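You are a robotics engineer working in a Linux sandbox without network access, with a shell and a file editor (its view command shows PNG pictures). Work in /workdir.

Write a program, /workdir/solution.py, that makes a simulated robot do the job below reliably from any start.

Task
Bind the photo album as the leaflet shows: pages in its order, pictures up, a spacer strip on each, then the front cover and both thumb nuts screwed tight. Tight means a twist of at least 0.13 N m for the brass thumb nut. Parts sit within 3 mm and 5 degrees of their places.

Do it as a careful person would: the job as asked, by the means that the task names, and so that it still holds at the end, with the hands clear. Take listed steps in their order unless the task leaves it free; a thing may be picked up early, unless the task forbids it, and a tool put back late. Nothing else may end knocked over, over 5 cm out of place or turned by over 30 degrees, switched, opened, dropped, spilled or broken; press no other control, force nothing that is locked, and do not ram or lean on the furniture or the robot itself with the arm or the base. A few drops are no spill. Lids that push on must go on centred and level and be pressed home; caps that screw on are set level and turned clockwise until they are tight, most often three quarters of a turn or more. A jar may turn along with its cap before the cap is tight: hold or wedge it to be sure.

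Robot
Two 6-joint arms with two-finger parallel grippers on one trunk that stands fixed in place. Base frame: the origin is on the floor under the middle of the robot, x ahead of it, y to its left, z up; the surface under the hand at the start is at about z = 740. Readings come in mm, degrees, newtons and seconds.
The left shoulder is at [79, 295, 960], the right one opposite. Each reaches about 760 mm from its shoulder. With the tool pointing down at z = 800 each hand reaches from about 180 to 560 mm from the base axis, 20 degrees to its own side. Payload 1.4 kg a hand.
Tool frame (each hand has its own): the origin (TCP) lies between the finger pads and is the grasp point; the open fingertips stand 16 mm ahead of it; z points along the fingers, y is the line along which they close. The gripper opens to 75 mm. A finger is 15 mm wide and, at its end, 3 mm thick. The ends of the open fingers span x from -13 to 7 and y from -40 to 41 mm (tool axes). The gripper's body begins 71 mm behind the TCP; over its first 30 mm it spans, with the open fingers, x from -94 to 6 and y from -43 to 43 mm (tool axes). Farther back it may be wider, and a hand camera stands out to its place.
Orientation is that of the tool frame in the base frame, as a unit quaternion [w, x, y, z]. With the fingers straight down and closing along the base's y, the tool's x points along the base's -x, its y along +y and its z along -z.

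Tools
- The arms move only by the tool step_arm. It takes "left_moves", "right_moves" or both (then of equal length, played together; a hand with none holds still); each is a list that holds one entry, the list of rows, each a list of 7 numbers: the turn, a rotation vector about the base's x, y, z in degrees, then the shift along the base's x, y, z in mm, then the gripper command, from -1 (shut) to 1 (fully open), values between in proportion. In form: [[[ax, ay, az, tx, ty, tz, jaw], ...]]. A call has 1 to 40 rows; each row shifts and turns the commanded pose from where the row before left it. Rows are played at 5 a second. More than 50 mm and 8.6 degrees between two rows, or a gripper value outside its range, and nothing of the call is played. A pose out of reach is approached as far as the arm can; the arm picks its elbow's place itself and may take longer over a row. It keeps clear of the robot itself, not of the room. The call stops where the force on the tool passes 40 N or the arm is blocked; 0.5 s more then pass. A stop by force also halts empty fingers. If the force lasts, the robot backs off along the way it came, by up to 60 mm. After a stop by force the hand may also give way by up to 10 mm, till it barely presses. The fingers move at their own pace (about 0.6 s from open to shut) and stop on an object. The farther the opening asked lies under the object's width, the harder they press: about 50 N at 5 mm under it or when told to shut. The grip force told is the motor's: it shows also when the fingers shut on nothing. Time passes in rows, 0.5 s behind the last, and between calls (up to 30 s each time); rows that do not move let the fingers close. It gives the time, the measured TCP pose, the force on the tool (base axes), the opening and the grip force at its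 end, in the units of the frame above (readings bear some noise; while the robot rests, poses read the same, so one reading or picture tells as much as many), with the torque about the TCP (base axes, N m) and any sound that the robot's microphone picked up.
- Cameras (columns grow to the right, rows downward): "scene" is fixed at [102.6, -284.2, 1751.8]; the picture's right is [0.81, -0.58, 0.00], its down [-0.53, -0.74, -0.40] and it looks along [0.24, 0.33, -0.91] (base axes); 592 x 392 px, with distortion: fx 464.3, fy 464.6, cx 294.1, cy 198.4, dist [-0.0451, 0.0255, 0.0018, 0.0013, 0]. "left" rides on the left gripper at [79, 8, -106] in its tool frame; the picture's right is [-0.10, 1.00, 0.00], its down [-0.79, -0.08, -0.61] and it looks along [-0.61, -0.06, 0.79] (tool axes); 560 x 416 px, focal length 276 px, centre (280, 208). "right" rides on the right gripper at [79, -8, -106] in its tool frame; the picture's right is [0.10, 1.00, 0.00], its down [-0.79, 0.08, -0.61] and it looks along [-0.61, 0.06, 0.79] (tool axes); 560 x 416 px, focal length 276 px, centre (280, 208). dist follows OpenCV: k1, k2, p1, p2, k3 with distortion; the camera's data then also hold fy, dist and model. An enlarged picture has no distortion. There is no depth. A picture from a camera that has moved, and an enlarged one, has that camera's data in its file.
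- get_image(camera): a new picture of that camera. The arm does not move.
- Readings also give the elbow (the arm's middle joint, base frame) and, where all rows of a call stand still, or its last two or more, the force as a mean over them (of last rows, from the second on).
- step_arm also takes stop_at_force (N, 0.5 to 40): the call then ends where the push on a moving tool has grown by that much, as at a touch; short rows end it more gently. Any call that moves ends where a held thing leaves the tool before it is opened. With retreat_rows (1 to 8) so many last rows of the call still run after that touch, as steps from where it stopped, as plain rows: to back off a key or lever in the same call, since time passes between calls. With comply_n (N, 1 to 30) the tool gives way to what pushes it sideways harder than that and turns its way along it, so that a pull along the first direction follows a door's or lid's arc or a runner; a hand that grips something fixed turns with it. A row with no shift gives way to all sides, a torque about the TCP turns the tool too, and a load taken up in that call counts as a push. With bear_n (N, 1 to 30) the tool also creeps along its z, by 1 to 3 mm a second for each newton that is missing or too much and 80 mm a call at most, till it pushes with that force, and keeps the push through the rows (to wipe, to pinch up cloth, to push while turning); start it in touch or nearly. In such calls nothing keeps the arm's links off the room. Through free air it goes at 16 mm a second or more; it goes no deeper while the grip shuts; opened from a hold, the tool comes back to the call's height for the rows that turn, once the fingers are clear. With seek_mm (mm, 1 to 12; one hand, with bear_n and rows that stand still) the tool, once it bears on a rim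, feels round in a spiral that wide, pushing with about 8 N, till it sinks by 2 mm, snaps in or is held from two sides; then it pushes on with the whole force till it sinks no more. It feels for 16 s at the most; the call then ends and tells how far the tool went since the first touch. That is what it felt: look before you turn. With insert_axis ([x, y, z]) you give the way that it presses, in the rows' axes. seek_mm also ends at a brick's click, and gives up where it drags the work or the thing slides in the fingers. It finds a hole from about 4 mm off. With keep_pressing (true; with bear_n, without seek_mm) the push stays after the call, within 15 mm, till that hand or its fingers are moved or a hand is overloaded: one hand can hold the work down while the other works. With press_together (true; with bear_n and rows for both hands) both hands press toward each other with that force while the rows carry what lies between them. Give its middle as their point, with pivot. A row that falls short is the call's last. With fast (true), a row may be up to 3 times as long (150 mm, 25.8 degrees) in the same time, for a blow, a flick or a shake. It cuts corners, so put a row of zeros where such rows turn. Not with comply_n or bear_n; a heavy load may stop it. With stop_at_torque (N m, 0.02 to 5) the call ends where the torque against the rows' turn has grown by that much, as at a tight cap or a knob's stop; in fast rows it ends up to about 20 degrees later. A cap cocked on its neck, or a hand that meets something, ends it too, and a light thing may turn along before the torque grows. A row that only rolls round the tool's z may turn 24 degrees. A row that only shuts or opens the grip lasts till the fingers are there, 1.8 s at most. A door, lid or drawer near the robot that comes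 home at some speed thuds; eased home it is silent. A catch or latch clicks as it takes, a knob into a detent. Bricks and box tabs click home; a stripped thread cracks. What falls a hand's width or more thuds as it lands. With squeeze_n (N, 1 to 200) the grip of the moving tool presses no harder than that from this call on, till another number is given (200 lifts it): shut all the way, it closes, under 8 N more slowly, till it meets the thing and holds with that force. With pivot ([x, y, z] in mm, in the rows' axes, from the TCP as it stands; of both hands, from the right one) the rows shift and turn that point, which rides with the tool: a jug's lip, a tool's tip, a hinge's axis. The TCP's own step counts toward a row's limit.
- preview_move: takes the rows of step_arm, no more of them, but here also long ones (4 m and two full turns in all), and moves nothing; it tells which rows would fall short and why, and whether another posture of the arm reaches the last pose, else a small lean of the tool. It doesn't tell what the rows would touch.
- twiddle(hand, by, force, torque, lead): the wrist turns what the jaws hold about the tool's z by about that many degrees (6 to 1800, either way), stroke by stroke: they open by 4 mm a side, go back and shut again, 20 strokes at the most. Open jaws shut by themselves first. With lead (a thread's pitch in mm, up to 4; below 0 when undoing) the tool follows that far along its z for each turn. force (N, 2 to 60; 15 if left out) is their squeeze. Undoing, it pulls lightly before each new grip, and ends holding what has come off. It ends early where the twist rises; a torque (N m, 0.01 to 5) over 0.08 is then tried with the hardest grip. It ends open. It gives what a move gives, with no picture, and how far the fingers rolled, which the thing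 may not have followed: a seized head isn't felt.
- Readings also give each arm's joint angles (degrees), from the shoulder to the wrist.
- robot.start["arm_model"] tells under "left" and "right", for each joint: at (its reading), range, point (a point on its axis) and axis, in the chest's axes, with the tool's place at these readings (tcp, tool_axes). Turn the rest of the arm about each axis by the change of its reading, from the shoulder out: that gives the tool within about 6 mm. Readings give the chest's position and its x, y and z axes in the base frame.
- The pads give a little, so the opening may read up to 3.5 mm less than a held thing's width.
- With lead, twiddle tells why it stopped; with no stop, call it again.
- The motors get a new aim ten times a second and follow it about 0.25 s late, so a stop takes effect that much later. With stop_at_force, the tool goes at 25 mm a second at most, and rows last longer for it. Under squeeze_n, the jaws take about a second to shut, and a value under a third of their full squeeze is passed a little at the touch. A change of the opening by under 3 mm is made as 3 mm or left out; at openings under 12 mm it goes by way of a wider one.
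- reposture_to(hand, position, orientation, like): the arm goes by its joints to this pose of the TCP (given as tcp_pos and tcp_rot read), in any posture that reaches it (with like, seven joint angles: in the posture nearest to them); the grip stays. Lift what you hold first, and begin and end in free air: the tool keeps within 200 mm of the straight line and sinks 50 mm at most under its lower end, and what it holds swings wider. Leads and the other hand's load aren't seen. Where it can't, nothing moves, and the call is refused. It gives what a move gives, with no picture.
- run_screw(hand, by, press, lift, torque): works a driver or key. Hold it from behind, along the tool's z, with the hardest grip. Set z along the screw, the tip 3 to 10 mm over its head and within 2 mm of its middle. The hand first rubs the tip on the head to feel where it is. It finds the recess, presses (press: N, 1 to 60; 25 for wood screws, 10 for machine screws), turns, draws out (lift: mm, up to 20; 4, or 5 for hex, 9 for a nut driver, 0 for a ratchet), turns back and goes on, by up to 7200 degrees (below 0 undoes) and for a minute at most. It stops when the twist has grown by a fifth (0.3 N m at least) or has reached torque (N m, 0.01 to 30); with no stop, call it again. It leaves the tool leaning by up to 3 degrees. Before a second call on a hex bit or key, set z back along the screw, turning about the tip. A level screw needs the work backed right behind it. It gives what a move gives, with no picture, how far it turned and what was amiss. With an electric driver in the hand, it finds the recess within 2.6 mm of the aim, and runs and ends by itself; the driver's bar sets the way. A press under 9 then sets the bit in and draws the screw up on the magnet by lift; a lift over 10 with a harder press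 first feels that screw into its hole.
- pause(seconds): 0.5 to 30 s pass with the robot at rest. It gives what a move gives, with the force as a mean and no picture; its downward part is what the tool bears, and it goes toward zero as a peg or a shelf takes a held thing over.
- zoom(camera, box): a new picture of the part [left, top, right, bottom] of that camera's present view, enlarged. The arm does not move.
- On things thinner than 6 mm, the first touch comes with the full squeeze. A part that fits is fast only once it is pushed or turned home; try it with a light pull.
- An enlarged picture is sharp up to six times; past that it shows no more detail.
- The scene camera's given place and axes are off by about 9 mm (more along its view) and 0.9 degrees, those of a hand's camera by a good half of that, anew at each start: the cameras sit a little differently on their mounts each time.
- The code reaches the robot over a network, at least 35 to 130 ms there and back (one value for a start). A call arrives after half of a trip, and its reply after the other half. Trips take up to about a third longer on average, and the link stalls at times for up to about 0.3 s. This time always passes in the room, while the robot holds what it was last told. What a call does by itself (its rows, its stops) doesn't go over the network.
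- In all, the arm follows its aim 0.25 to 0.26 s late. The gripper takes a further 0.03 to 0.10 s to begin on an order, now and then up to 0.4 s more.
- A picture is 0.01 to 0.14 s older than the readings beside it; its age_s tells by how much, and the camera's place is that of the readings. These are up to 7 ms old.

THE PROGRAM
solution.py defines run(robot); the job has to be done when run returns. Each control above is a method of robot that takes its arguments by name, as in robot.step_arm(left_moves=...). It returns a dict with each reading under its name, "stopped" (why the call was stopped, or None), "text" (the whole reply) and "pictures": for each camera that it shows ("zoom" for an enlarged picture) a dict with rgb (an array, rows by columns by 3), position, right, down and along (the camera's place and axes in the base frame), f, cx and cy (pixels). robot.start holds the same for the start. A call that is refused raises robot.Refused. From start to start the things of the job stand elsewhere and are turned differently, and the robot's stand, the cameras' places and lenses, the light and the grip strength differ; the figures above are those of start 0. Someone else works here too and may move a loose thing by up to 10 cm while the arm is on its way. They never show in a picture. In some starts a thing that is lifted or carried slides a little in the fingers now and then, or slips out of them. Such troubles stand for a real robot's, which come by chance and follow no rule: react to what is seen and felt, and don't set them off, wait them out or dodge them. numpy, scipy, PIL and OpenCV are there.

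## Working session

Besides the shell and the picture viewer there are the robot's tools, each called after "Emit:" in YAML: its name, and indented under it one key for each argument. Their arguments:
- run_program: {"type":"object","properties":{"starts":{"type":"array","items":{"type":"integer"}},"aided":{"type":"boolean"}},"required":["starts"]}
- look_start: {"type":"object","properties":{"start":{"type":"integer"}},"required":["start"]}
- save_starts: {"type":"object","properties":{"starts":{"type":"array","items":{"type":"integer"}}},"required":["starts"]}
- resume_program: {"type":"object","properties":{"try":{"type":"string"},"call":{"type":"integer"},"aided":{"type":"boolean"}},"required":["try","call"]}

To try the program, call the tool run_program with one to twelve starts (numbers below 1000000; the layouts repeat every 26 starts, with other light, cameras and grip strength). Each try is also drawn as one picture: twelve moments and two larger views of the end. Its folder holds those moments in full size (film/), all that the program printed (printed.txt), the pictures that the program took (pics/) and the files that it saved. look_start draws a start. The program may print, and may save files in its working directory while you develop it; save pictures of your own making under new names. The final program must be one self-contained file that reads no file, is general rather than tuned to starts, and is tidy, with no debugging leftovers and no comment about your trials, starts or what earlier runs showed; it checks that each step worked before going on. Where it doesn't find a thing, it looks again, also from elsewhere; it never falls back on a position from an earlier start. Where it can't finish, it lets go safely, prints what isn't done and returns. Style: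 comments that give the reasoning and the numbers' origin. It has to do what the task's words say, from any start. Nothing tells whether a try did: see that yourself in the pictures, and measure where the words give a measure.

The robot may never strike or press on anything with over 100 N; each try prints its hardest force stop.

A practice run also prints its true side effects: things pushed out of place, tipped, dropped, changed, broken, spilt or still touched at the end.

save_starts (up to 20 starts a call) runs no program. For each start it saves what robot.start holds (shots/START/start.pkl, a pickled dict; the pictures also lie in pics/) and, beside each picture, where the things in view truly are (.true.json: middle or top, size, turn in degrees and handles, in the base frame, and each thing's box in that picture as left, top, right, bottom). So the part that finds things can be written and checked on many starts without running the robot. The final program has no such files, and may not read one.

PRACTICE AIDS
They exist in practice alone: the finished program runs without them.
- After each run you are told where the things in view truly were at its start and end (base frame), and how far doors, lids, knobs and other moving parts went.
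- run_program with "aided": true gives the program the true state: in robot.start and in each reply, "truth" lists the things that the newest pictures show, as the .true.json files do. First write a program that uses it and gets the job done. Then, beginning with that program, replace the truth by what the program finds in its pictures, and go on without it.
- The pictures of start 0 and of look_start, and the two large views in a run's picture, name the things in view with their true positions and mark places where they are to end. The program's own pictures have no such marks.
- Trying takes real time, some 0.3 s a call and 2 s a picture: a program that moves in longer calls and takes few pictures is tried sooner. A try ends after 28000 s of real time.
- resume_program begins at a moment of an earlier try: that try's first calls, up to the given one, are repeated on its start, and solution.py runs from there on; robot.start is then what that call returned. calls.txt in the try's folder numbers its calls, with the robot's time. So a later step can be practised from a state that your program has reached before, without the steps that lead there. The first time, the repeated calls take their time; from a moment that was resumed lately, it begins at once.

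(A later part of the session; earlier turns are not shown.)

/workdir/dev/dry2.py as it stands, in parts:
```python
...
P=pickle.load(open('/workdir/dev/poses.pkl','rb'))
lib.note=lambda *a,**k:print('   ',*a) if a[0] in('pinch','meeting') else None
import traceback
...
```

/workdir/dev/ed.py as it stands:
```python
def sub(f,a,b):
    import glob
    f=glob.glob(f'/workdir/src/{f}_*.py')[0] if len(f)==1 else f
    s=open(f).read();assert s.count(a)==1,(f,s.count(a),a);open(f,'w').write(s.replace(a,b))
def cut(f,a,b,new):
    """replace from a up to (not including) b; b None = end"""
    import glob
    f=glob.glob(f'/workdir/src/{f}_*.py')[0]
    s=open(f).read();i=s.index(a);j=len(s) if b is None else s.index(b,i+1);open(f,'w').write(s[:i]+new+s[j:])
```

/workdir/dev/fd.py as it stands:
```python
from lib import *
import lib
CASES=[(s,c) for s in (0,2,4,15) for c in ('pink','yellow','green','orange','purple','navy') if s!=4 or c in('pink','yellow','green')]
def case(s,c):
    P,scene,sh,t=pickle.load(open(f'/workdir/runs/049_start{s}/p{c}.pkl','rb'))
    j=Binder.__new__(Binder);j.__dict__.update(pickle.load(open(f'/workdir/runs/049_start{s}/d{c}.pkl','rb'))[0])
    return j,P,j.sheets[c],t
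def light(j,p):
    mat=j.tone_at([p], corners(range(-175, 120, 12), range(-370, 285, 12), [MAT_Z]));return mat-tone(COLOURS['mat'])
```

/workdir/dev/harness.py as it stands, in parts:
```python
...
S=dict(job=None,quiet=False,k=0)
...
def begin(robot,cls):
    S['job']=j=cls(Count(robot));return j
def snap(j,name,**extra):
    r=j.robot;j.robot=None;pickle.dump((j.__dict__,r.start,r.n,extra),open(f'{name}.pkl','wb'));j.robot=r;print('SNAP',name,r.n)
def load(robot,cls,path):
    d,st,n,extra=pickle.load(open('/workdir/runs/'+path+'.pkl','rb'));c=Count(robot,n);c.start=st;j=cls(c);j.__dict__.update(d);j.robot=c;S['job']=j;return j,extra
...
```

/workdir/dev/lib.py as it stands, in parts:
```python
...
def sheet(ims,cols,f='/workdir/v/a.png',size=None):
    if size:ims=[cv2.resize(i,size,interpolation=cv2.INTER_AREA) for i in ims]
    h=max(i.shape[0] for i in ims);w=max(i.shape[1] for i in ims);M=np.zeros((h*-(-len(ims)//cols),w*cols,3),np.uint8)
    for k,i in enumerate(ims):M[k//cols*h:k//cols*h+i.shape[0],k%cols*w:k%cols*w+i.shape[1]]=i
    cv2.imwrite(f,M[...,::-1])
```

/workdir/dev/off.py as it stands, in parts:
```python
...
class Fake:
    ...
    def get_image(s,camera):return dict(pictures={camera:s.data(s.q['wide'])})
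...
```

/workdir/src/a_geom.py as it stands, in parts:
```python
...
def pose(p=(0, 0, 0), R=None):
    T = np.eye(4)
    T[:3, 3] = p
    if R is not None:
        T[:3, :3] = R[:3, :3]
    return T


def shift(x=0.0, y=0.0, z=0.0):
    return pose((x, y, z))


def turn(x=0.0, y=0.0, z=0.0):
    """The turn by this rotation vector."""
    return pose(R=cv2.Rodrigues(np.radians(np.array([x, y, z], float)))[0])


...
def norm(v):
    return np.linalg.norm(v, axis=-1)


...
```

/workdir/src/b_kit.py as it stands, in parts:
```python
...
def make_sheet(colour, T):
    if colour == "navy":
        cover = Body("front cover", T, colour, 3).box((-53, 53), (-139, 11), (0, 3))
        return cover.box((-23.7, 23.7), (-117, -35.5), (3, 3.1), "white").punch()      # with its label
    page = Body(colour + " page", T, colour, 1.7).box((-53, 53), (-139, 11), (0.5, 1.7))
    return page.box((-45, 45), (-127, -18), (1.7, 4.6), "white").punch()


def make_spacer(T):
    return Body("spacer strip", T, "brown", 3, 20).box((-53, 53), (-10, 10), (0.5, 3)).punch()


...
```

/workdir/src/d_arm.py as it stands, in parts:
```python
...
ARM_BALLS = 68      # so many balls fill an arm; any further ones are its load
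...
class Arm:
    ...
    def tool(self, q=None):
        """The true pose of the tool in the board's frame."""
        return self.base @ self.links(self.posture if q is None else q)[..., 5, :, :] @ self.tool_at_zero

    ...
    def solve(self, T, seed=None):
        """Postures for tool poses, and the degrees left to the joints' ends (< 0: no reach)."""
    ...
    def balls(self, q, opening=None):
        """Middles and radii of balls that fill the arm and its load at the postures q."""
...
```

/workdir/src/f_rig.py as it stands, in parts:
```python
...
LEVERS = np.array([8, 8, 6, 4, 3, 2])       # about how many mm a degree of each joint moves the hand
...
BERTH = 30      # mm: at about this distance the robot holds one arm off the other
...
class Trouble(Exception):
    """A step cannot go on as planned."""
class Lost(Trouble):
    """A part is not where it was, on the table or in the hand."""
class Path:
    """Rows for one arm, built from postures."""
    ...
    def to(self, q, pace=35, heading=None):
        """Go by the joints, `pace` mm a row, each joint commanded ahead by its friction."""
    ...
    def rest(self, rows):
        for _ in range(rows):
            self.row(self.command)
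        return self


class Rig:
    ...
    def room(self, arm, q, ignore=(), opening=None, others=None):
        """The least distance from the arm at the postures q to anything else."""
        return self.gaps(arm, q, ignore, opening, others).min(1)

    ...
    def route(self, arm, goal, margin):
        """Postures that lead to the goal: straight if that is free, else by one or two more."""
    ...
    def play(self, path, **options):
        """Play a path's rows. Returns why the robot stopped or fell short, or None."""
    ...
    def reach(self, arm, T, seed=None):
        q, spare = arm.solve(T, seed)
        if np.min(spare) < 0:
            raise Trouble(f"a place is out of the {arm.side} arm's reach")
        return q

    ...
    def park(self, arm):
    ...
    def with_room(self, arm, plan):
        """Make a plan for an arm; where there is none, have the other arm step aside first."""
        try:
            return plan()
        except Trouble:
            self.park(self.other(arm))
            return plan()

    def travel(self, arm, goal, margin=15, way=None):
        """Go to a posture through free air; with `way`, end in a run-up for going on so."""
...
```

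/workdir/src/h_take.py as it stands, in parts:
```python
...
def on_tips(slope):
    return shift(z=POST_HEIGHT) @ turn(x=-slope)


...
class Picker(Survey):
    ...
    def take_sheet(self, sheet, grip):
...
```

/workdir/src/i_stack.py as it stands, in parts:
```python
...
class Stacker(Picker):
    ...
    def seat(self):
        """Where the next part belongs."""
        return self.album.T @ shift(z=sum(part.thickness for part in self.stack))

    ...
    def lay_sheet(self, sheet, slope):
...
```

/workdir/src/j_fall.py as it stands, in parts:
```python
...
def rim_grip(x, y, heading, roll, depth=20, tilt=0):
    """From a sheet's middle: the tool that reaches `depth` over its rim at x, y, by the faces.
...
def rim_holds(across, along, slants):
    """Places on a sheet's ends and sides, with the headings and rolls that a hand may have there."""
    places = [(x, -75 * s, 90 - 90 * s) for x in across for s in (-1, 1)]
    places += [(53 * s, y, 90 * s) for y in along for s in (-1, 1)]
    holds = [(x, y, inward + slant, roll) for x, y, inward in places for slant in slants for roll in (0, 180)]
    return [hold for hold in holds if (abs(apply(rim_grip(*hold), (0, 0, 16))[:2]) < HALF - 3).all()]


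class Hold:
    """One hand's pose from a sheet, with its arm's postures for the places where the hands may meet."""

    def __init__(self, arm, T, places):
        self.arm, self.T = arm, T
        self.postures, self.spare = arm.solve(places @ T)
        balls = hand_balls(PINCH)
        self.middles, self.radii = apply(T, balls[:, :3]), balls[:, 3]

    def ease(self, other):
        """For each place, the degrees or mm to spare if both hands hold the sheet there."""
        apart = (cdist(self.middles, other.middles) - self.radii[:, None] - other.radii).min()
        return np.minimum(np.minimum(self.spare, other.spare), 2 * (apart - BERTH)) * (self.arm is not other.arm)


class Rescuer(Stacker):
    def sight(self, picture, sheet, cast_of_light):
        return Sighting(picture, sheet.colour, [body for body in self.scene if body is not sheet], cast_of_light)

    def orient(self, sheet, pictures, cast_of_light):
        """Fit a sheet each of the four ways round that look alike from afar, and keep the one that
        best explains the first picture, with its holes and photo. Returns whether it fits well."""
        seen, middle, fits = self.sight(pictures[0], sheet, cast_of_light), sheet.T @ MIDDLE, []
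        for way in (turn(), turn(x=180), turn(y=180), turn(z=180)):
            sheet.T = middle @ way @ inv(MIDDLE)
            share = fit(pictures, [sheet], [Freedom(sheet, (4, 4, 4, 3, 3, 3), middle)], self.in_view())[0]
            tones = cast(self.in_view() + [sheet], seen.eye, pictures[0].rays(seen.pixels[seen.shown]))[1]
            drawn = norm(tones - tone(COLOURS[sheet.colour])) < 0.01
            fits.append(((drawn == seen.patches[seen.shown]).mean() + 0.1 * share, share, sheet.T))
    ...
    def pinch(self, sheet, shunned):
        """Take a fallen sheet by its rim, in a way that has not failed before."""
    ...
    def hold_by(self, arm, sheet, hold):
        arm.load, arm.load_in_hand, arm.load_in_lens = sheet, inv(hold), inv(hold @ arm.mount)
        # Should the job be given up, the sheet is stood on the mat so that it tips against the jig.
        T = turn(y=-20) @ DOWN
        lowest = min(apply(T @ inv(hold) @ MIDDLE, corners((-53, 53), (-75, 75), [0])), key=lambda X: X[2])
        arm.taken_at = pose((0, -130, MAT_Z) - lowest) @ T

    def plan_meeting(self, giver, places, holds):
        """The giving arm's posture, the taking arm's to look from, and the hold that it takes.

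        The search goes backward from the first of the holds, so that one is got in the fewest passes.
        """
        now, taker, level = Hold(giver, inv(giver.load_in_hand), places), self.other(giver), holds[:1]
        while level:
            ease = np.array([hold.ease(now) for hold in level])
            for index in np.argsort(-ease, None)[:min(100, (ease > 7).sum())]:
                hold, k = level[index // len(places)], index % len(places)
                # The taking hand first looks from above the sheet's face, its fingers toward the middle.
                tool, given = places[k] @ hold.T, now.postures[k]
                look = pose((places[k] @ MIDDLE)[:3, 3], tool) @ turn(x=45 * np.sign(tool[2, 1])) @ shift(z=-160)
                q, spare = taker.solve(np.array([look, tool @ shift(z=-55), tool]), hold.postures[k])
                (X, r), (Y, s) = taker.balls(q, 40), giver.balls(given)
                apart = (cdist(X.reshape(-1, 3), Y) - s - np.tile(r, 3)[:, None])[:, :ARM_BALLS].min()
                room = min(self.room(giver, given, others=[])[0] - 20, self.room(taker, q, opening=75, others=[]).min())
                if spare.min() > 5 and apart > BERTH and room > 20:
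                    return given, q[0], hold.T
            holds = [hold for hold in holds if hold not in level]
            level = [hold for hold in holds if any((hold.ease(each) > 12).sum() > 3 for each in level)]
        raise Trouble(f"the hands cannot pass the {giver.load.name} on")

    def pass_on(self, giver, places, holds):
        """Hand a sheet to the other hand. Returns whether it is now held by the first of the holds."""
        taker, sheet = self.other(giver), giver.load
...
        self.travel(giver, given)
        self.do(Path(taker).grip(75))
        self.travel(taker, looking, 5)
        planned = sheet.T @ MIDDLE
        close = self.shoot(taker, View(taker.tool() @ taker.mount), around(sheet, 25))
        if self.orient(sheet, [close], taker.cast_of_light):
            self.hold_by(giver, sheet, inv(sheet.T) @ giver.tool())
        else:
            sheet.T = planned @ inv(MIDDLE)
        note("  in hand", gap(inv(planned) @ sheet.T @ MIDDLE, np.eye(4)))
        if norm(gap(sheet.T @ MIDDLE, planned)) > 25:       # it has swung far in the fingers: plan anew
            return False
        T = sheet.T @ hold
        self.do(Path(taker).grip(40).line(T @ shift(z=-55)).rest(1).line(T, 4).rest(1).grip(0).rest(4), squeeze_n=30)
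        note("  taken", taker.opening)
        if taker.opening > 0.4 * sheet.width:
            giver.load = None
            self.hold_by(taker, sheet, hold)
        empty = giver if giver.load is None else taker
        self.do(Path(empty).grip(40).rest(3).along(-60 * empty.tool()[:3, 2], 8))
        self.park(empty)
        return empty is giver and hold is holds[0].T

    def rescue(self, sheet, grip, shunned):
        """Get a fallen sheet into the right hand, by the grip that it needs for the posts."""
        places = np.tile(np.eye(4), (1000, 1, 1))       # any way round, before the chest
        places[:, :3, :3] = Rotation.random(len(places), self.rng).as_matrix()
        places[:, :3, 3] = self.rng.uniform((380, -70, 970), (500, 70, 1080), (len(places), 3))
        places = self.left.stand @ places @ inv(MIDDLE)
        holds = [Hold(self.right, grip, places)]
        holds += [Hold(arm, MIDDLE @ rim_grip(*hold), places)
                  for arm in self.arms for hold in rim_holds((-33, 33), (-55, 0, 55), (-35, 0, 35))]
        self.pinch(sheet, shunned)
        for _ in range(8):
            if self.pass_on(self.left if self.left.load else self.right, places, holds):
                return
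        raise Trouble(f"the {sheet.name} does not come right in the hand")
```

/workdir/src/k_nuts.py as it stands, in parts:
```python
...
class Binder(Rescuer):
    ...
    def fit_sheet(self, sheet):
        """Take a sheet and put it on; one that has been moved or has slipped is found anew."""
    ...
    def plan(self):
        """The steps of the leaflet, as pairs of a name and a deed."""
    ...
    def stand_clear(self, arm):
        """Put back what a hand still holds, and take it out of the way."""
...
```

```bash
cd /workdir/dev; python - <<'E'
from ed import *
cut('j','class Hold:','class Rescuer','''class Hold:
    """One hand's pose T from a sheet, with its arm's postures for the places where the hands may meet."""

    def __init__(self, rig, arm, T, places):
        self.arm, self.T = arm, T
        q, spare = arm.solve(places @ T)
        self.places = np.argsort(-spare)[:max(1, (spare > 6).sum())]
        # Before it takes the sheet, a hand looks at either face aslant, its fingers toward the middle.
        looks = [pose(MIDDLE[:3, 3], T) @ turn(x=slant) @ shift(z=-160) for slant in (-40, 40)]
        poses = places[self.places, None] @ np.array([T, T @ shift(z=-55)] + looks)
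        q, spare = arm.solve(poses.reshape(-1, 4, 4), np.repeat(q[self.places], 4, 0))
        ease = np.minimum(spare, rig.room(arm, q, opening=75, others=[]) - 20).reshape(-1, 4)
        chosen = np.arange(len(ease))[:, None], np.where(ease[:, 2:3] > ease[:, 3:], (0, 1, 2), (0, 1, 3))
        self.postures, self.ease = q.reshape(-1, 4, 6)[chosen], ease[chosen]    # at, before, looking

    def meeting(self, taking):
        """The best postures for this arm to offer the sheet in and the other to look from, or None."""
        _, own, other = np.intersect1d(self.places, taking.places, return_indices=True)
        ease = np.minimum(self.ease[own, :2].min(1), taking.ease[other].min(1)) * (self.arm is not taking.arm)
        for k in np.argsort(-ease)[:min(4, (ease > 6).sum())]:
            offering, coming = self.postures[own[k], 0], taking.postures[other[k]]
            (X, r), (Y, s) = self.arm.balls(offering, PINCH), taking.arm.balls(coming, 40)
            if (norm(Y[:, :, None] - X) - s[:, None] - r)[:, :ARM_BALLS, :ARM_BALLS].min() > BERTH + 4:
                return offering, coming[2]
        return None


''')
cut('j','    def plan_meeting','    def pass_on','''    def plan_passes(self, grip):
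        """Places for the hands to meet, and holds from which passes lead to `grip`, the fewest first."""
        places = np.tile(np.eye(4), (1000, 1, 1))       # any way round, before the chest
        places[:, :3, :3] = Rotation.random(len(places), self.rng).as_matrix()
        places[:, :3, 3] = self.rng.uniform((400, -70, 990), (560, 70, 1100), (len(places), 3))
        places = self.left.stand @ places @ inv(MIDDLE)
        holds = [Hold(self, self.right, grip, places)]
        others = [Hold(self, arm, MIDDLE @ rim_grip(*hold), places)
                  for arm in self.arms for hold in rim_holds((-33, 33), (55, 0, -55), (0, -35, 35))]
        for later in holds:     # the list grows as it is gone through
            holds += [hold for hold in others if hold not in holds and hold.meeting(later)]
        note("holds", len(holds), len(others))
        return places, holds

''')
sub('j','''        given, looking, hold = self.plan_meeting(giver, places, holds)
        note("meeting", giver.side, given, looking, hold[:3, 3], hold is holds[0].T)
        self.travel(giver, given)
''','''        now = Hold(self, giver, inv(giver.load_in_hand), places)
        hold = next(filter(now.meeting, holds), None)
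        if hold is None:
            raise Trouble(f"the hands cannot pass the {sheet.name} on")
        offering, looking = now.meeting(hold)
        note("meeting", giver.side, offering, looking, hold.T[:3, 3], holds.index(hold))
        self.travel(giver, offering)
''')
sub('j','T = sheet.T @ hold\n','T = sheet.T @ hold.T\n')
sub('j','self.hold_by(taker, sheet, hold)','self.hold_by(taker, sheet, hold.T)')
sub('j','and hold is holds[0].T','and hold is holds[0]')
cut('j','''        places = np.tile(np.eye(4), (1000, 1, 1))       # any way round, before the chest
        places[:, :3, :3] = Rotation.random(len(places), self.rng).as_matrix()
        places[:, :3, 3] = self.rng.uniform((380''','''        self.pinch(sheet, shunned)''','''        places, holds = self.plan_passes(grip)
''')
E
sed -i "s/in('pinch','meeting')/in('pinch','meeting','holds')/" dry2.py
(OMP_NUM_THREADS=1 python dry2.py 0 1 2 3 4 5 6 8 > /tmp/a 2>&1 & OMP_NUM_THREADS=1 python dry2.py 9 10 11 12 13 14 15 16 >/tmp/b 2>&1; wait); cat /tmp/a /tmp/b | sed -E 's/ +/ /g; s/\.[0-9]*//g' | cut -c1-150
```

```text
0 0 pink [ 33 -284 804] [-0 0 0]
 holds 121 120
 pinch 1 [0 6] 5 ((-53, -71, -30, 0), 12, 0)
 meeting right [ 10 5 128 -48 28 -37] [ 36 -31 147 -20 85 -70] [49 -9 1] 2
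 meeting left [ 31 -1 88 51 84 -54] [ 22 -25 163 -58 55 -25] [ -20 -122 2] 0
 t 25
1 0 yellow [-67 59 789] [-0 0 0]
 holds 121 120
 pinch 1 [254 153] 19 ((53, -20, 30, 0), 20, 0)
 meeting right [ 20 31 112 -65 39 91] [ 30 -30 110 46 81 -108] [-49 -9 1] 5
 meeting left [ 33 -0 133 -23 102 -90] [18 10 83 46 61 86] [ -20 -122 2] 0
 t 26
2 0 green [ 27 -346 776] [ 0 -0 -1 ]
 holds 121 120
 pinch 1 [ 0 22] 14 ((53, -20, 150, 0), 20, 30)
 meeting right [ 16 39 63 41 36 -79] [ 38 -13 150 -45 94 -37 ] [-49 -9 1] 5
 meeting left [ 33 -0 133 -23 102 -90] [18 10 83 46 61 86] [ -20 -122 2] 0
 t 26
3 0 orange [ 74 34 779] [-0 0 -0]
 holds 121 120
 pinch 0 [298 182] 19 ((35, -75, 40, 0), 20, 0)
 meeting left [ 6 -7 124 -3 22 -50] [ 22 -25 163 -58 55 -25] [ -20 -122 2] 0
 t 23
4 0 purple [138 -22 759] [0 0 0]
 holds 121 120
 pinch 0 [37 68] 12 ((-53, 55, -150, 180), 20, 30)
 meeting left [ 2 30 91 22 16 51] [15 13 80 47 54 79] [ -20 -122 2] 0
 t 23
5 0 navy [ -41 -150 775] [ 0 -0 0]
 holds 121 120
 pinch 0 [75 40] 16 ((-53, 20, -150, 0), 20, 15)
 meeting left [ 41 -12 139 -39 70 -36] [-10 -30 153 -16 24 102] [ -20 -122 2] 0
 t 24
6 2 pink [ 19 -230 833] [ 0 0 -0]
 holds 121 120
 pinch 1 [14 41] 13 ((35, -75, 0, 180), 20, 15)
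 meeting right [21 15 89 22 54 72] [ 17 0 80 54 61 -75] [ 49 -64 1] 47
 meeting left [14 52 67 14 16 99] [ 43 -7 160 -61 108 -51] [ -30 -135 1 ] 11
 meeting right [ 6 13 82 46 51 91 ] [ 39 -5 157 -72 86 -38] [-30 7 1 ] 1
 meeting left [ 14 -3 138 -43 49 -102] [10 25 49 65 41 41] [ -20 -122 2] 0
 t 26
8 2 purple [ -63 -189 774] [-0 -0 1 ]
 holds 121 120
 pinch 0 [96 58] 14 ((-49, 75, 180, 180), 20, 30)
 meeting left [ 39 10 75 63 96 -43] [ 14 -23 160 -49 44 -30 ] [49 -9 1] 17
 meeting right [ 21 -10 139 -16 26 -85] [14 -0 84 66 60 82] [-30 7 1 ] 1
 meeting left [ 14 -3 138 -43 49 -102] [11 15 65 53 45 49] [ -20 -122 2] 0
 t 26
9 2 navy [ -54 -170 772] [-0 0 0]
 holds 121 120
 pinch 1 [ 17 222] 16 ((35, -75, 0, 0), 20, 15)
 meeting right [ 12 27 92 46 25 101 ] [ 27 -53 158 -8 75 -10] [35 7 1 ] 3
 meeting left [ 11 8 122 -40 47 -102] [11 15 65 53 45 49] [ -20 -122 2] 0
 t 24
10 4 pink [ 32 -218 816] [ 0 0 -0]
 holds 121 120
 pinch 1 [10 53] 14 ((53, -71, 30, 180), 20, 15)
 meeting right [ 36 2 121 -5 117 85] [ 16 14 83 40 45 -91] [ 49 -119 1] 48
 meeting left [ 33 -5 106 22 88 84 ] [ 14 3 78 57 39 -93] [ -33 -135 1] 7
 meeting right [ 6 -1 124 -20 30 -47] [ 17 -9 148 -55 44 -37] [-35 7 1 ] 1
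 meeting left [ 9 7 128 -34 21 -39 ] [ 22 -25 163 -58 55 -25 ] [ -20 -122 2] 0
 t 26
11 4 yellow [-85 -55 774] [-0 0 0]
 holds 121 120
 pinch 0 [21 7] 8 ((53, -20, 150, 180), 20, 30)
 meeting left [ 8 35 109 -61 23 109] [30 11 57 74 78 81] [ -49 -119 1] 36
 meeting right [ 22 14 110 -20 80 90] [16 14 54 72 79 91] [-30 7 1 ] 2
 meeting left [ 0 31 90 16 19 56] [18 10 83 46 61 86] [ -20 -122 2] 0
 t 26
12 4 green [ 22 -222 820] [ 0 0 -0]
 holds 121 120
 pinch 1 [18 96] 18 ((53, -71, 70, 180), 20, 0)
 meeting right [ 35 9 135 -51 72 -91] [ 6 13 71 54 55 59] [-30 7 1 ] 1
 meeting left [ 35 -15 146 -39 66 -37] [ -7 -38 152 -7 31 98] [ -20 -122 2] 0
 t 24
13 15 pink [102 -8 769] [-0 -0 -0]
 holds 121 120
 pinch 0 [35 13] 11 ((53, -20, 110, 180), 12, 30)
 meeting left [ 31 -8 107 21 105 82 ] [ 14 3 78 57 39 -93] [ -33 -135 1] 7
 meeting right [ 6 -1 124 -20 31 -47] [ 17 -9 148 -55 44 -37] [-35 7 1 ] 1
 meeting left [ 9 7 128 -34 21 -39] [ 22 -25 163 -58 55 -25] [ -20 -122 2] 0
 t 25
14 15 green [ 84 19 791] [0 0 0]
 holds 121 120
 pinch 0 [227 161] 19 ((-35, -75, -60, 0), 20, 0)
 meeting left [ 21 11 108 -31 28 -23] [ 2 -35 146 -13 44 -43] [49 -9 1] 19
 meeting right [ 16 27 108 -41 33 86] [ 6 13 71 54 55 59] [-30 7 1 ] 1
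 meeting left [ 35 -15 146 -39 66 -37] [ -7 -38 152 -7 31 98] [ -20 -122 2] 0
 t 25
15 15 purple [ -81 -188 770] [0 0 0]
 holds 121 120
 pinch 0 [165 63] 16 ((-49, 75, 240, 180), 20, 15)
 meeting left [ 2 11 118 -12 44 75] [15 13 80 47 54 79] [ -20 -122 2] 0
 t 23
16 15 navy [ -90 -375 762] [-0 -0 0]
 holds 121 120
 pinch 0 [64 97] 16 ((35, 75, 200, 180), 20, 15)
 meeting left [ 3 30 104 3 23 100] [ 43 -19 160 -49 92 -45] [ -30 -135 1 ] 14
 meeting right [ 34 -3 116 -4 69 -46] [ 4 -38 152 -18 42 -62] [-30 7 1 ] 1
 meeting left [ 35 -15 146 -39 66 -37] [-10 -30 153 -16 24 102 ] [ -20 -122 2] 0
 t 24
```

```bash
cd /workdir/dev; python - <<'E'
from ed import *
sub('j','''        ease = np.minimum(spare, rig.room(arm, q, opening=75, others=[]) - 20).reshape(-1, 4)
''','''        # Folded past 150 degrees, the forearm comes close to the upper arm.
        ease = np.min([spare, 150 - q[:, 2], rig.room(arm, q, opening=75, others=[]) - 20], 0).reshape(-1, 4)
''')
E
cat > drop.py <<'E'
import sys; sys.path.insert(0,'/workdir/dev')
from harness import *
import traceback
ORDER=('pink','yellow','green','orange','purple','navy')
def drop(j,sheet,slope,rng):
    """practice only: open the fingers somewhere on the way"""
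    arm=j.right;j.park(j.left)
    goal=j.reach(arm,j.album.T@on_tips(slope)@shift(z=34)@inv(arm.load_in_hand))
    path=Path(arm);Q=[arm.aim]
    for q in j.with_room(arm,lambda:j.route(arm,goal,15)):Q+=list(np.linspace(Q[-1],q,int(norm((q-Q[-1])*LEVERS)/12)+2)[1:])
    frac=rng.uniform(0,1)**2.5*0.9+0.02
    n=max(1,int(frac*len(Q)))
    for q in Q[n%3 or 3:n+1:3]:path.to(q,45)
    path.jaw=14.;path.to(Q[min(n+1,len(Q)-1)],45).rest(4)
    arm.load=None;j.play(path);print('DROP',sheet.name,round(frac,2),arm.tool()[:3,3])
def tr(j,sheet):
    T=[t for t in j.robot.get_image(camera='scene').get('truth',[]) if (sheet.colour+' album' if sheet.colour!='navy' else 'front cover') in t['name']]
    return [T[0].get(k) for k in('centre','yaw','tilt')] if T else None
def drops(j,colours,seed,dropped=False):
    rng=np.random.default_rng(seed);todo=set(colours[dropped:])
    def lay(s,sheet,slope):
        if sheet.colour in todo:
            todo.remove(sheet.colour);drop(j,sheet,slope,rng);print('truth',tr(j,sheet));snap(j,'d'+sheet.colour,rack=S['rack']);raise Lost('dropped')
        return Stacker.lay_sheet(s,sheet,slope)
    def take(s,sheet,grip):
        if S.pop('dropped',0):raise Lost('dropped')
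        return Picker.take_sheet(s,sheet,grip)
    def pass_on(s,*a):
        j.robot.get_image(camera='scene');snap(j,f'p{j.robot.n}');return Rescuer.pass_on(s,*a)
    Binder.lay_sheet=lay;Binder.take_sheet=take;Binder.pass_on=pass_on;S['dropped']=dropped
    for c in colours:
        s=j.sheets[c];S['rack']=s.T;print('==',c,j.robot.n)
        try:
            j.fit_sheet(s);j.stack.append(make_spacer(j.seat()));print('RESULT ok',c,tr(j,s))
        except Trouble as e:
            print('RESULT FAIL',c,e,[f.name for f in traceback.extract_tb(e.__traceback__)][2:],tr(j,s))
            for a in j.arms:j.stand_clear(a)
def again(robot,run,c,more=False):
    j,x=load(robot,Binder,f'{run}/d{c}');j.sheets[c].T=x['rack'];k=ORDER.index(c)
    drops(j,ORDER[k:None if more else k+1],k,True)
E
cat > ../solution.py <<'E'
import sys; sys.path.insert(0,'/workdir/dev')
from drop import *
@guarded
def run(robot):
    j=begin(robot,Binder);j.plan();drops(j,ORDER,int(abs(robot.start['right_tcp_pos'][0])*10))
E
cp ../solution.py drops_run.py
cat > D <<'E'
#!/bin/bash
# compact log of rescue runs
for r in "$@"; do echo "## $r"; /workdir/dev/L $r | grep -v -e '^watch' -e 'seen \[' -e seated -e '^in rack' -e '^opening' -e '^slope' -e '^holds' -e 'as dropped' -e '^leaflet' | sed -E 's/([0-9])\.[0-9]+/\1/g; s/([0-9])\. /\1 /g'; done
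E
chmod +x D
```

```text
(no output)
```

Emit:
run_program:
  starts: [4,2]
  aided: true

```text
start 4: the program ran to its end; ended at 1466 s after 432 calls; force stops 0; side effects: none; picture: runs/050_start4/film.png
truly, at the start (base frame, mm): pink album page middle [530.0, -216.0, 826.0], turned 90.0 degrees; brown spacer strip middle [505.0, 300.0, 760.0], turned -90.0 degrees; yellow album page middle [380.0, -146.0, 826.0], turned 90.0 degrees; brown spacer strip middle [505.0, 240.0, 760.0], turned -90.0 degrees; green album page middle [530.0, -286.0, 826.0], turned 90.0 degrees; brown spacer strip middle [505.0, 180.0, 760.0], turned -90.0 degrees; orange album page middle [530.0, -146.0, 826.0], turned 90.0 degrees; brown spacer strip middle [370.0, 305.0, 760.0], turned -90.0 degrees; purple album page middle [380.0, -216.0, 826.0], turned 90.0 degrees; brown spacer strip middle [370.0, 250.0, 760.0], turned -90.0 degrees; album front cover middle [380.0, -290.0, 826.0], turned -48.0 degrees; brass thumb nut middle [355.0, 185.0, 752.0], turned 90.0 degrees; brass thumb nut middle [373.0, 125.0, 752.0], turned 110.0 degrees; album back cover middle [485.0, 45.0, 802.0], turned -90.0 degrees; bookbinding project board middle [455.0, 0.0, 762.0], turned -90.0 degrees; keepsake box middle [465.0, -735.0, 755.0], turned -90.0 degrees
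truly, at the end (base frame, mm): pink album page middle [506.0, -151.0, 771.0], turned 102.0 degrees; brown spacer strip middle [505.0, 300.0, 760.0], turned -90.0 degrees; yellow album page middle [387.0, -121.0, 767.0], turned -82.0 degrees; brown spacer strip middle [505.0, 240.0, 760.0], turned -90.0 degrees; green album page middle [476.0, -216.0, 765.0], turned 90.0 degrees; brown spacer strip middle [505.0, 180.0, 760.0], turned -90.0 degrees; orange album page middle [528.0, -36.0, 788.0], turned 107.0 degrees; brown spacer strip middle [370.0, 305.0, 760.0], turned -90.0 degrees; purple album page middle [482.0, 47.0, 815.0], turned -93.0 degrees; brown spacer strip middle [370.0, 250.0, 760.0], turned -90.0 degrees; album front cover middle [384.0, -104.0, 767.0], turned 72.0 degrees; brass thumb nut middle [355.0, 185.0, 752.0], turned 90.0 degrees; brass thumb nut middle [373.0, 125.0, 752.0], turned 110.0 degrees

start 2: the program ran to its end; ended at 283 s after 100 calls; force stops 0; side effects: album yellow is still touched; picture: runs/050_start2/film.png
truly, at the start (base frame, mm): pink album page middle [580.0, -215.0, 826.0], turned 90.0 degrees; brown spacer strip middle [555.0, 300.0, 760.0], turned -90.0 degrees; yellow album page middle [430.0, -146.0, 826.0], turned 90.0 degrees; brown spacer strip middle [555.0, 240.0, 760.0], turned -90.0 degrees; green album page middle [580.0, -285.0, 826.0], turned 90.0 degrees; brown spacer strip middle [555.0, 180.0, 760.0], turned -90.0 degrees; orange album page middle [580.0, -145.0, 826.0], turned 90.0 degrees; brown spacer strip middle [420.0, 305.0, 760.0], turned -90.0 degrees; purple album page middle [430.0, -216.0, 826.0], turned 90.0 degrees; brown spacer strip middle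 [420.0, 250.0, 760.0], turned -90.0 degrees; album front cover middle [430.0, -290.0, 826.0], turned -50.0 degrees; brass thumb nut middle [405.0, 185.0, 752.0], turned 90.0 degrees; brass thumb nut middle [405.0, 125.0, 752.0], turned 90.0 degrees; keepsake box middle [515.0, -735.0, 755.0], turned -90.0 degrees
truly, at the end (base frame, mm): pink album page middle [581.0, -226.0, 791.0], turned -90.0 degrees; brown spacer strip middle [555.0, 300.0, 760.0], turned -90.0 degrees; yellow album page middle [429.0, -100.0, 824.0], turned -104.0 degrees; brown spacer strip middle [555.0, 240.0, 760.0], turned -90.0 degrees; green album page middle [580.0, -291.0, 826.0], turned -90.0 degrees; brown spacer strip middle [555.0, 180.0, 760.0], turned -90.0 degrees; orange album page middle [580.0, -145.0, 826.0], turned 90.0 degrees; brown spacer strip middle [420.0, 305.0, 760.0], turned -90.0 degrees; purple album page middle [430.0, -215.0, 826.0], turned 90.0 degrees; brown spacer strip middle [420.0, 250.0, 760.0], turned -90.0 degrees; album front cover middle [430.0, -290.0, 826.0], turned -19.0 degrees; brass thumb nut middle [405.0, 185.0, 752.0], turned 90.0 degrees; brass thumb nut middle [405.0, 125.0, 752.0], turned 90.0 degrees; bookbinding project board middle [505.0, 0.0, 762.0], turned -90.0 degrees; album back cover middle [535.0, 45.0, 802.0], turned -90.0 degrees; photo album leaflet middle [850.0, 23.0, 873.0], turned -91.0 degrees
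FAILED Trouble("a place is out of the left arm's reach")
```

```bash
cd /workdir; cp sol_047.py solution.py; dev/D 050_start4 050_start2
```

```text
## 050_start4
== pink 52
DROP pink page .03 [8 -261 947]
truth [[519, -216, 826], 90, 93]
search right [. -64 1.] [. . 1.] 0
search right [-19 -259 824] [.04 1 -.06] .07
search left [33 -264 844] [.15 .99 -.] .05
search left [-22 -465 892] [.64 .77 -.] .08
search right [34 -258 829] [.01 -1 .08] .28
search right [49 -220 803] [.34 -.75 .57] .61
 orient [.795, .245, .994, .391, .996, .412, .826, .275]
search right [34 -260 825] [-. -1 .04] .65
search right [51 -225 801] [-.03 -.69 .72] 1
 orient [.851, .317, .929, .134, .98, .393, .802, .129]
search left [50 -220 802] [.31 -.82 .48] 1
search right [53 -226 796] [-.04 -.67 .74] 1
 orient [.751, .134, .868, .186, .841, .213, .707, .115]
search right [31 -217 817] [.01 -.78 .63] 1
search right [52 -226 799] [-.02 -.68 .74] 1
 orient [.705, .168, .809, .251, .833, .282, .727, .146]
RESULT FAIL pink the pink page is not to be found ['locate'] [[519, -216, 826], 90, 93]
== yellow 103
DROP yellow page .15 [-102 -121 942]
truth [[392, -121, 767], -98, 13]
search right [. -64 1.] [. . 1.] 0
search right [187 -469 895] [-.91 .39 .12] .4
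search right [155 -469 888] [-.77 .28 .57] .38
 orient [.845, .089, .612, .156, .61, .098, .852, .148]
search left [179 -469 890] [-.96 .29 -.01] .65
search right [172 -469 902] [.96 -.22 .16] .58
 orient [.732, .183, .866, .15, .867, .151, .724, .191]
search left [211 -469 900] [.32 -.91 .28] .61
search right [209 -469 896] [.68 -.69 .24] .6
 orient [.992, .101, .961, .15, 1, .111, .991, .132]
search right [203 -470 895] [.71 -.67 .21] .6
Trying again, as no place for the right camera to look from.
Trying again, as no place for the right camera to look from.
RESULT FAIL yellow no place for the right camera to look from ['locate', 'search', 'look', 'insist', 'go', 'with_room', '<lambda>', 'viewpoint'] [[392, -121, 767], 
== green 146
DROP green page .07 [10 -312 976]
truth [[530, -240, 818], 90, 109]
search right [. -64 1.] [. . 1.] 0
search right [53 -280 811] [-.01 -.92 .39] .33
search right [48 -246 792] [-.02 -.55 .83] 1
 orient [.741, .214, .985, .381, .988, .448, .763, .243]
search left [47 -245 792] [-.04 -.55 .84] 1
search right [49 -247 786] [.01 -.56 .83] 1
 orient [.766, .202, .913, .37, .923, .285, .831, .23]
search left [50 -246 784] [.02 -.55 .83] 1
search right [49 -247 786] [.02 -.56 .83] 2
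 orient [.827, .157, .883, .145, .875, .165, .855, .147]
search right [50 -247 785] [-.01 -.56 .83] 2
search right [55 -247 785] [.03 -.56 .83] 3
 orient [.78, .117, .961, .223, .901, .128, .821, .199]
search right [55 -247 784] [-.01 -.55 .83] 3
search right [51 -245 783] [-.01 -.53 .85] 4
 orient [.786, .137, .904, .212, .908, .173, .825, .161]
search left [49 -246 783] [-.02 -.54 .84] 4
search right [50 -246 783] [-.02 -.52 .85] 4
 orient [.748, .098, .874, .207, .877, .166, .83, .16]
search right [49 -246 783] [-.01 -.54 .84] 4
search right [49 -247 784] [.01 -.56 .83] 5
 orient [.768, .088, .883, .265, .879, .135, .831, .165]
RESULT FAIL green the green page is not to be found ['locate'] [[530, -240, 818], 90, 109]
== orange 211
DROP orange page .15 [8 -141 945]
truth [[525, -19, 787], 88, 180]
search right [. -64 1.] [. . 1.] 0
search right [225 -42 825] [-.11 .49 .87] .0
search left [-35 .67 803] [-.07 -.96 .27] .04
search left [-228 65 845] [-.96 .22 .19] .0
search right [-221 191 833] [-.86 -.25 .45] .0
search right [-212 -53 881] [.31 .92 .24] .0
search left [-212 -61 879] [.2 .88 .43] .0
search right [20 -62 804] [.85 -.18 .5] .21
search left [14 -65 782] [-.03 .01 1.] .64
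 orient [.746, .143, .835, .244, .834, .222, .775, .129]
RESULT FAIL orange the orange page is not to be found ['locate'] [[525, -19, 787], 88, 180]
== purple 251
DROP purple page .71 [-6 -41 942]
truth [[498, -7, 792], -86, 0]
search right [. -64 1.] [. . 1.] 0
search right [-45 -67 879] [-.71 .64 .28] .0
search left [14 -49 787] [-.06 .04 1.] .39
search left [12 -49 788] [-.06 .05 1.] .8
 orient [1, .88, .88, .589, .928, .982, .962, .493]
pinch 1 [42 164] 14 ((-49, -75, -60, 0), 20, 30)
pinched 4 [1 -1 -.76 -.12 .22 -.1]
raised 2
meeting right [18 26 71 41 57 74] [9 13 62 75 50 -81] [-30 7 1.] 1
 orient [1, .945, .924, .946, .925, .941, .984, .738]
 in hand [7 6 1 -2 -2 .29]
 taken 2
meeting left [3 19 129 -51 20 -88] [19 19 64 57 64 71] [-20 -122 2.] 0
 orient [1, .881, .966, .83, .981, .971, 1, .713]
 in hand [-1 -.17 -.45 -.26 -2 -.31]
 taken 8
! hangs 5
! hangs 5
! hangs 4
! hangs 3
! hangs 4
! hangs 4
! hangs 3
! hangs 4
RESULT FAIL purple the purple page does not lie in its place on the posts ['lay', 'lay_sheet', 'bed'] [[486, 47, 807], -90, 15]
== navy 400
DROP front cover .07 [-97 -306 947]
truth [[408, -331, 762], -99, 15]
search right [. -64 1.] [. . 1.] 0
search right [-77 -375 759] [-.03 -.25 .97] 1
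search right [-77 -375 760] [-.03 -.26 .96] 1
 orient [1, .991, 1, .854, 1, .989, 1, .714]
pinch 1 [32 105] 16 ((35, 75, 220, 180), 20, 15)
pinched 2 [1 -1 -1 -.06 -.25 -.13]
raised 2
RESULT FAIL navy the hands cannot pass the front cover on ['rescue', 'pass_on', 'pass_on'] [[389, -296, 839], -102, 29]
## 050_start2
== pink 51
DROP pink page .24 [-1 -260 1012]
truth [[581, -226, 791], -90, 34]
search right [. -64 1.] [. . 1.] 0
search right [45 -275 788] [-.11 .53 .84] .68
search right [46 -275 787] [-.11 .52 .85] 1
 orient [1, .928, .908, .84, .921, .985, 1, .795]
pinch 0 [0 0] -inf ((-49, 75, 180, 0), 20, 0)
RESULT FAIL pink neither hand can get hold of the pink page where it lies ['rescue', 'pinch', 'plan_pinch'] [[581, -226, 791], -90, 34]
== yellow 72
DROP yellow page .16 [-84 -128 950]
truth [[462, -130, 768], -98, 13]
search right [. -64 1.] [. . 1.] 0
search right [-71 -172 756] [.25 -. .97] .21
search right [-71 -173 753] [.08 -.07 .99] .39
 orient [1, .95, .766, .548, .813, .988, .918, .591]
pinch 0 [151 82] 16 ((-53, 55, -130, 0), 20, 15)
pinched 4 [-1 -.99 .44 -.03 .03 -.13]
raised 4
RESULT FAIL yellow the hands cannot pass the yellow page on ['rescue', 'pass_on', 'pass_on'] [[429, -100, 824], -104, 30]
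Traceback (most recent call last):
 File "/workdir/dev/drop.py", line 34, in drops
 j.fit_sheet(s);j.stack.append(make_spacer(j.seat()));print('RESULT ok',c,tr(j,s))
 ~~~~~~~~~~~^^^
 File "/workdir/src/k_nuts.py", line 182, in fit_sheet
 self.rescue(sheet, grip, shunned)
 ~~~~~~~~~~~^^^^^^^^^^^^^^^^^^^^^^
 File "/workdir/src/j_fall.py", line 265, in rescue
 if self.pass_on(self.left if self.left.load else self.right, places, holds):
 ~~~~~~~~~~~~^^^^^^^^^^^^^^^^^^^^^^^^^^^^^^^^^^^^^^^^^^^^^^^^^^^^^^^^^^^^
 File "/workdir/dev/drop.py", line 29, in pass_on
 j.robot.get_image(camera='scene');snap(j,f'p{j.robot.n}');return Rescuer.pass_on(s,*a)
 ~~~~~~~~~~~~~~~^^^^^^
 File "/workdir/src/j_fall.py", line 234, in pass_on
 raise Trouble(f"the hands cannot pass the {sheet.name} on")
lib.Trouble: the hands cannot pass the yellow page on

During handling of the above exception, another exception occurred:

Traceback (most recent call last):
 File "/workdir/dev/harness.py", line 47, in run
 with contextlib.redirect_stdout(o):f(robot)
 ~^^^^^^^
 File "solution.py", line 5, in run
 j=begin(robot,Binder);j.plan();drops(j,ORDER,int(abs(robot.start['right_tcp_pos'][0])*10))
 ~~~~~^^^^^^^^^^^^^^^^^^^^^^^^^^^^^^^^^^^^^^^^^^^^^^^^^^^^^^
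 File "/workdir/dev/drop.py", line 37, in drops
 for a in j.arms:j.stand_clear(a)
 ~~~~~~~~~~~~~^^^
 File "/workdir/src/k_nuts.py", line 217, in stand_clear
 self.travel(arm, self.reach(arm, shift(z=45) @ arm.taken_at), way=DESCENT)
 ~~~~~~~~~~^^^^^^^^^^^^^^^^^^^^^^^^^^^^^^^^^
 File "/workdir/src/f_rig.py", line 308, in reach
 raise Trouble(f"a place is out of the {arm.side} arm's reach")
lib.Trouble: a place is out of the left arm's reach
```

```bash
cd /workdir; cmp solution.py sol_047.py; cd runs/050_start4; grep -E "^[0-9]+ [0-9]+ \['(pink|green|orange) page'\]" fits.txt | awk '$1>52{print $1"_"$2}' | tr '\n' ' '; echo; grep -n "purple page seated" log.txt | head -12 | cut -c1-120; grep -A6 "taken 8" log.txt | cut -c1-200
```

```text
54_62 79_77 79_78 79_79 79_80 86_83 86_84 86_85 86_86 93_92 93_93 93_94 93_95 100_98 100_99 100_100 100_101 148_136 164_144 164_145 164_146 164_147 171_152 171_153 171_154 171_155 178_160 178_161 178_162 178_163 185_170 185_171 185_172 185_173 193_179 193_180 193_181 193_182 201_186 201_187 201_188 201_189 208_193 208_194 208_195 208_196 213_198 248_218 248_219 248_220 248_221 
141:purple page seated 0 [-0.04 -0.82  0.54 -0.19 -0.12  1.86] 0.42
142:purple page seated 27 [ 0.02  0.47 26.91 11.04 -0.01 -0.13] 0.29
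143:purple page seated 6 [ -0.89   0.74   5.37 -12.68  -0.73  -0.11] 0.96
146:purple page seated 0 [ 0.12 -0.44  1.04 -0.18 -0.22  2.08] 0.33
147:purple page seated 27 [ 0.66  0.78 26.49 10.86 -0.04  0.71] 0.16
148:purple page seated 6 [-0.64  1.4   3.65 -4.85 -2.72  1.65] 0.58
149:purple page seated 15 [-0.57  2.28  4.6  -2.58 -2.8   1.72] 0.54
150:purple page seated 28 [ 0.82  0.57 26.    9.35 -0.22  0.42] 0.16
153:purple page seated 0 [-1.06  0.1   0.77 -0.11  0.04 -0.58] 0.49
154:purple page seated 27 [-1.34  0.83 26.91 10.86 -0.02 -0.43] 0.49
155:purple page seated 6 [-1.1   1.22  4.22 -5.91  0.3  -0.62] 0.74
156:purple page seated 15 [-1.13  1.92  4.52  2.27  0.52 -0.57] 0.54
  taken 8.5
watch [ -0.48  63.86 785.  ] -0.11 [ -0.  83. 240.]
     seen [0.72 0.61 0.59] 2 in hand [ 35.41   1.77 122.09]     seen [0.82 0.82 0.84] 1.0 miss [-1.72  0.06 -2.35 -0.35  0.38  0.01]
     seen [0.81 0.83 0.86] 1.0 miss [-0.87 -0.43 -1.23  0.11  0.22 -0.14]
     seen [0.91 0.82 0.74] 1.0 miss [ 0.65  1.07  0.04 -0.24 -0.13  0.02]
     seen [0.81 0.83 0.75] 1.0 miss [ 0.57 -0.02  1.1  -0.02  0.06 -0.12]
     seen [0.96 0.83 0.88] 1.0 down [-1.29 -0.02 -6.43 -1.29  0.08 -5.79] [1.76 1.68] [-1.4  1.6  0.4]
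```

```bash
cd /workdir && ls && wc -l src/*.py && cmp solution.py sol_047.py && echo same; ls runs | tail -8
```

```text
dev
mont.py
pics
runs
shots
sol_047.py
solution.py
src
src_042
src_046
start0
v
    86 src/a_geom.py
   129 src/b_kit.py
   241 src/c_vision.py
   189 src/d_arm.py
   112 src/e_find.py
   354 src/f_rig.py
   147 src/g_survey.py
   163 src/h_take.py
   225 src/i_stack.py
   267 src/j_fall.py
   236 src/k_nuts.py
  2149 total
same
047_start155
048_start143
049_start0
049_start15
049_start2
049_start4
050_start2
050_start4
```

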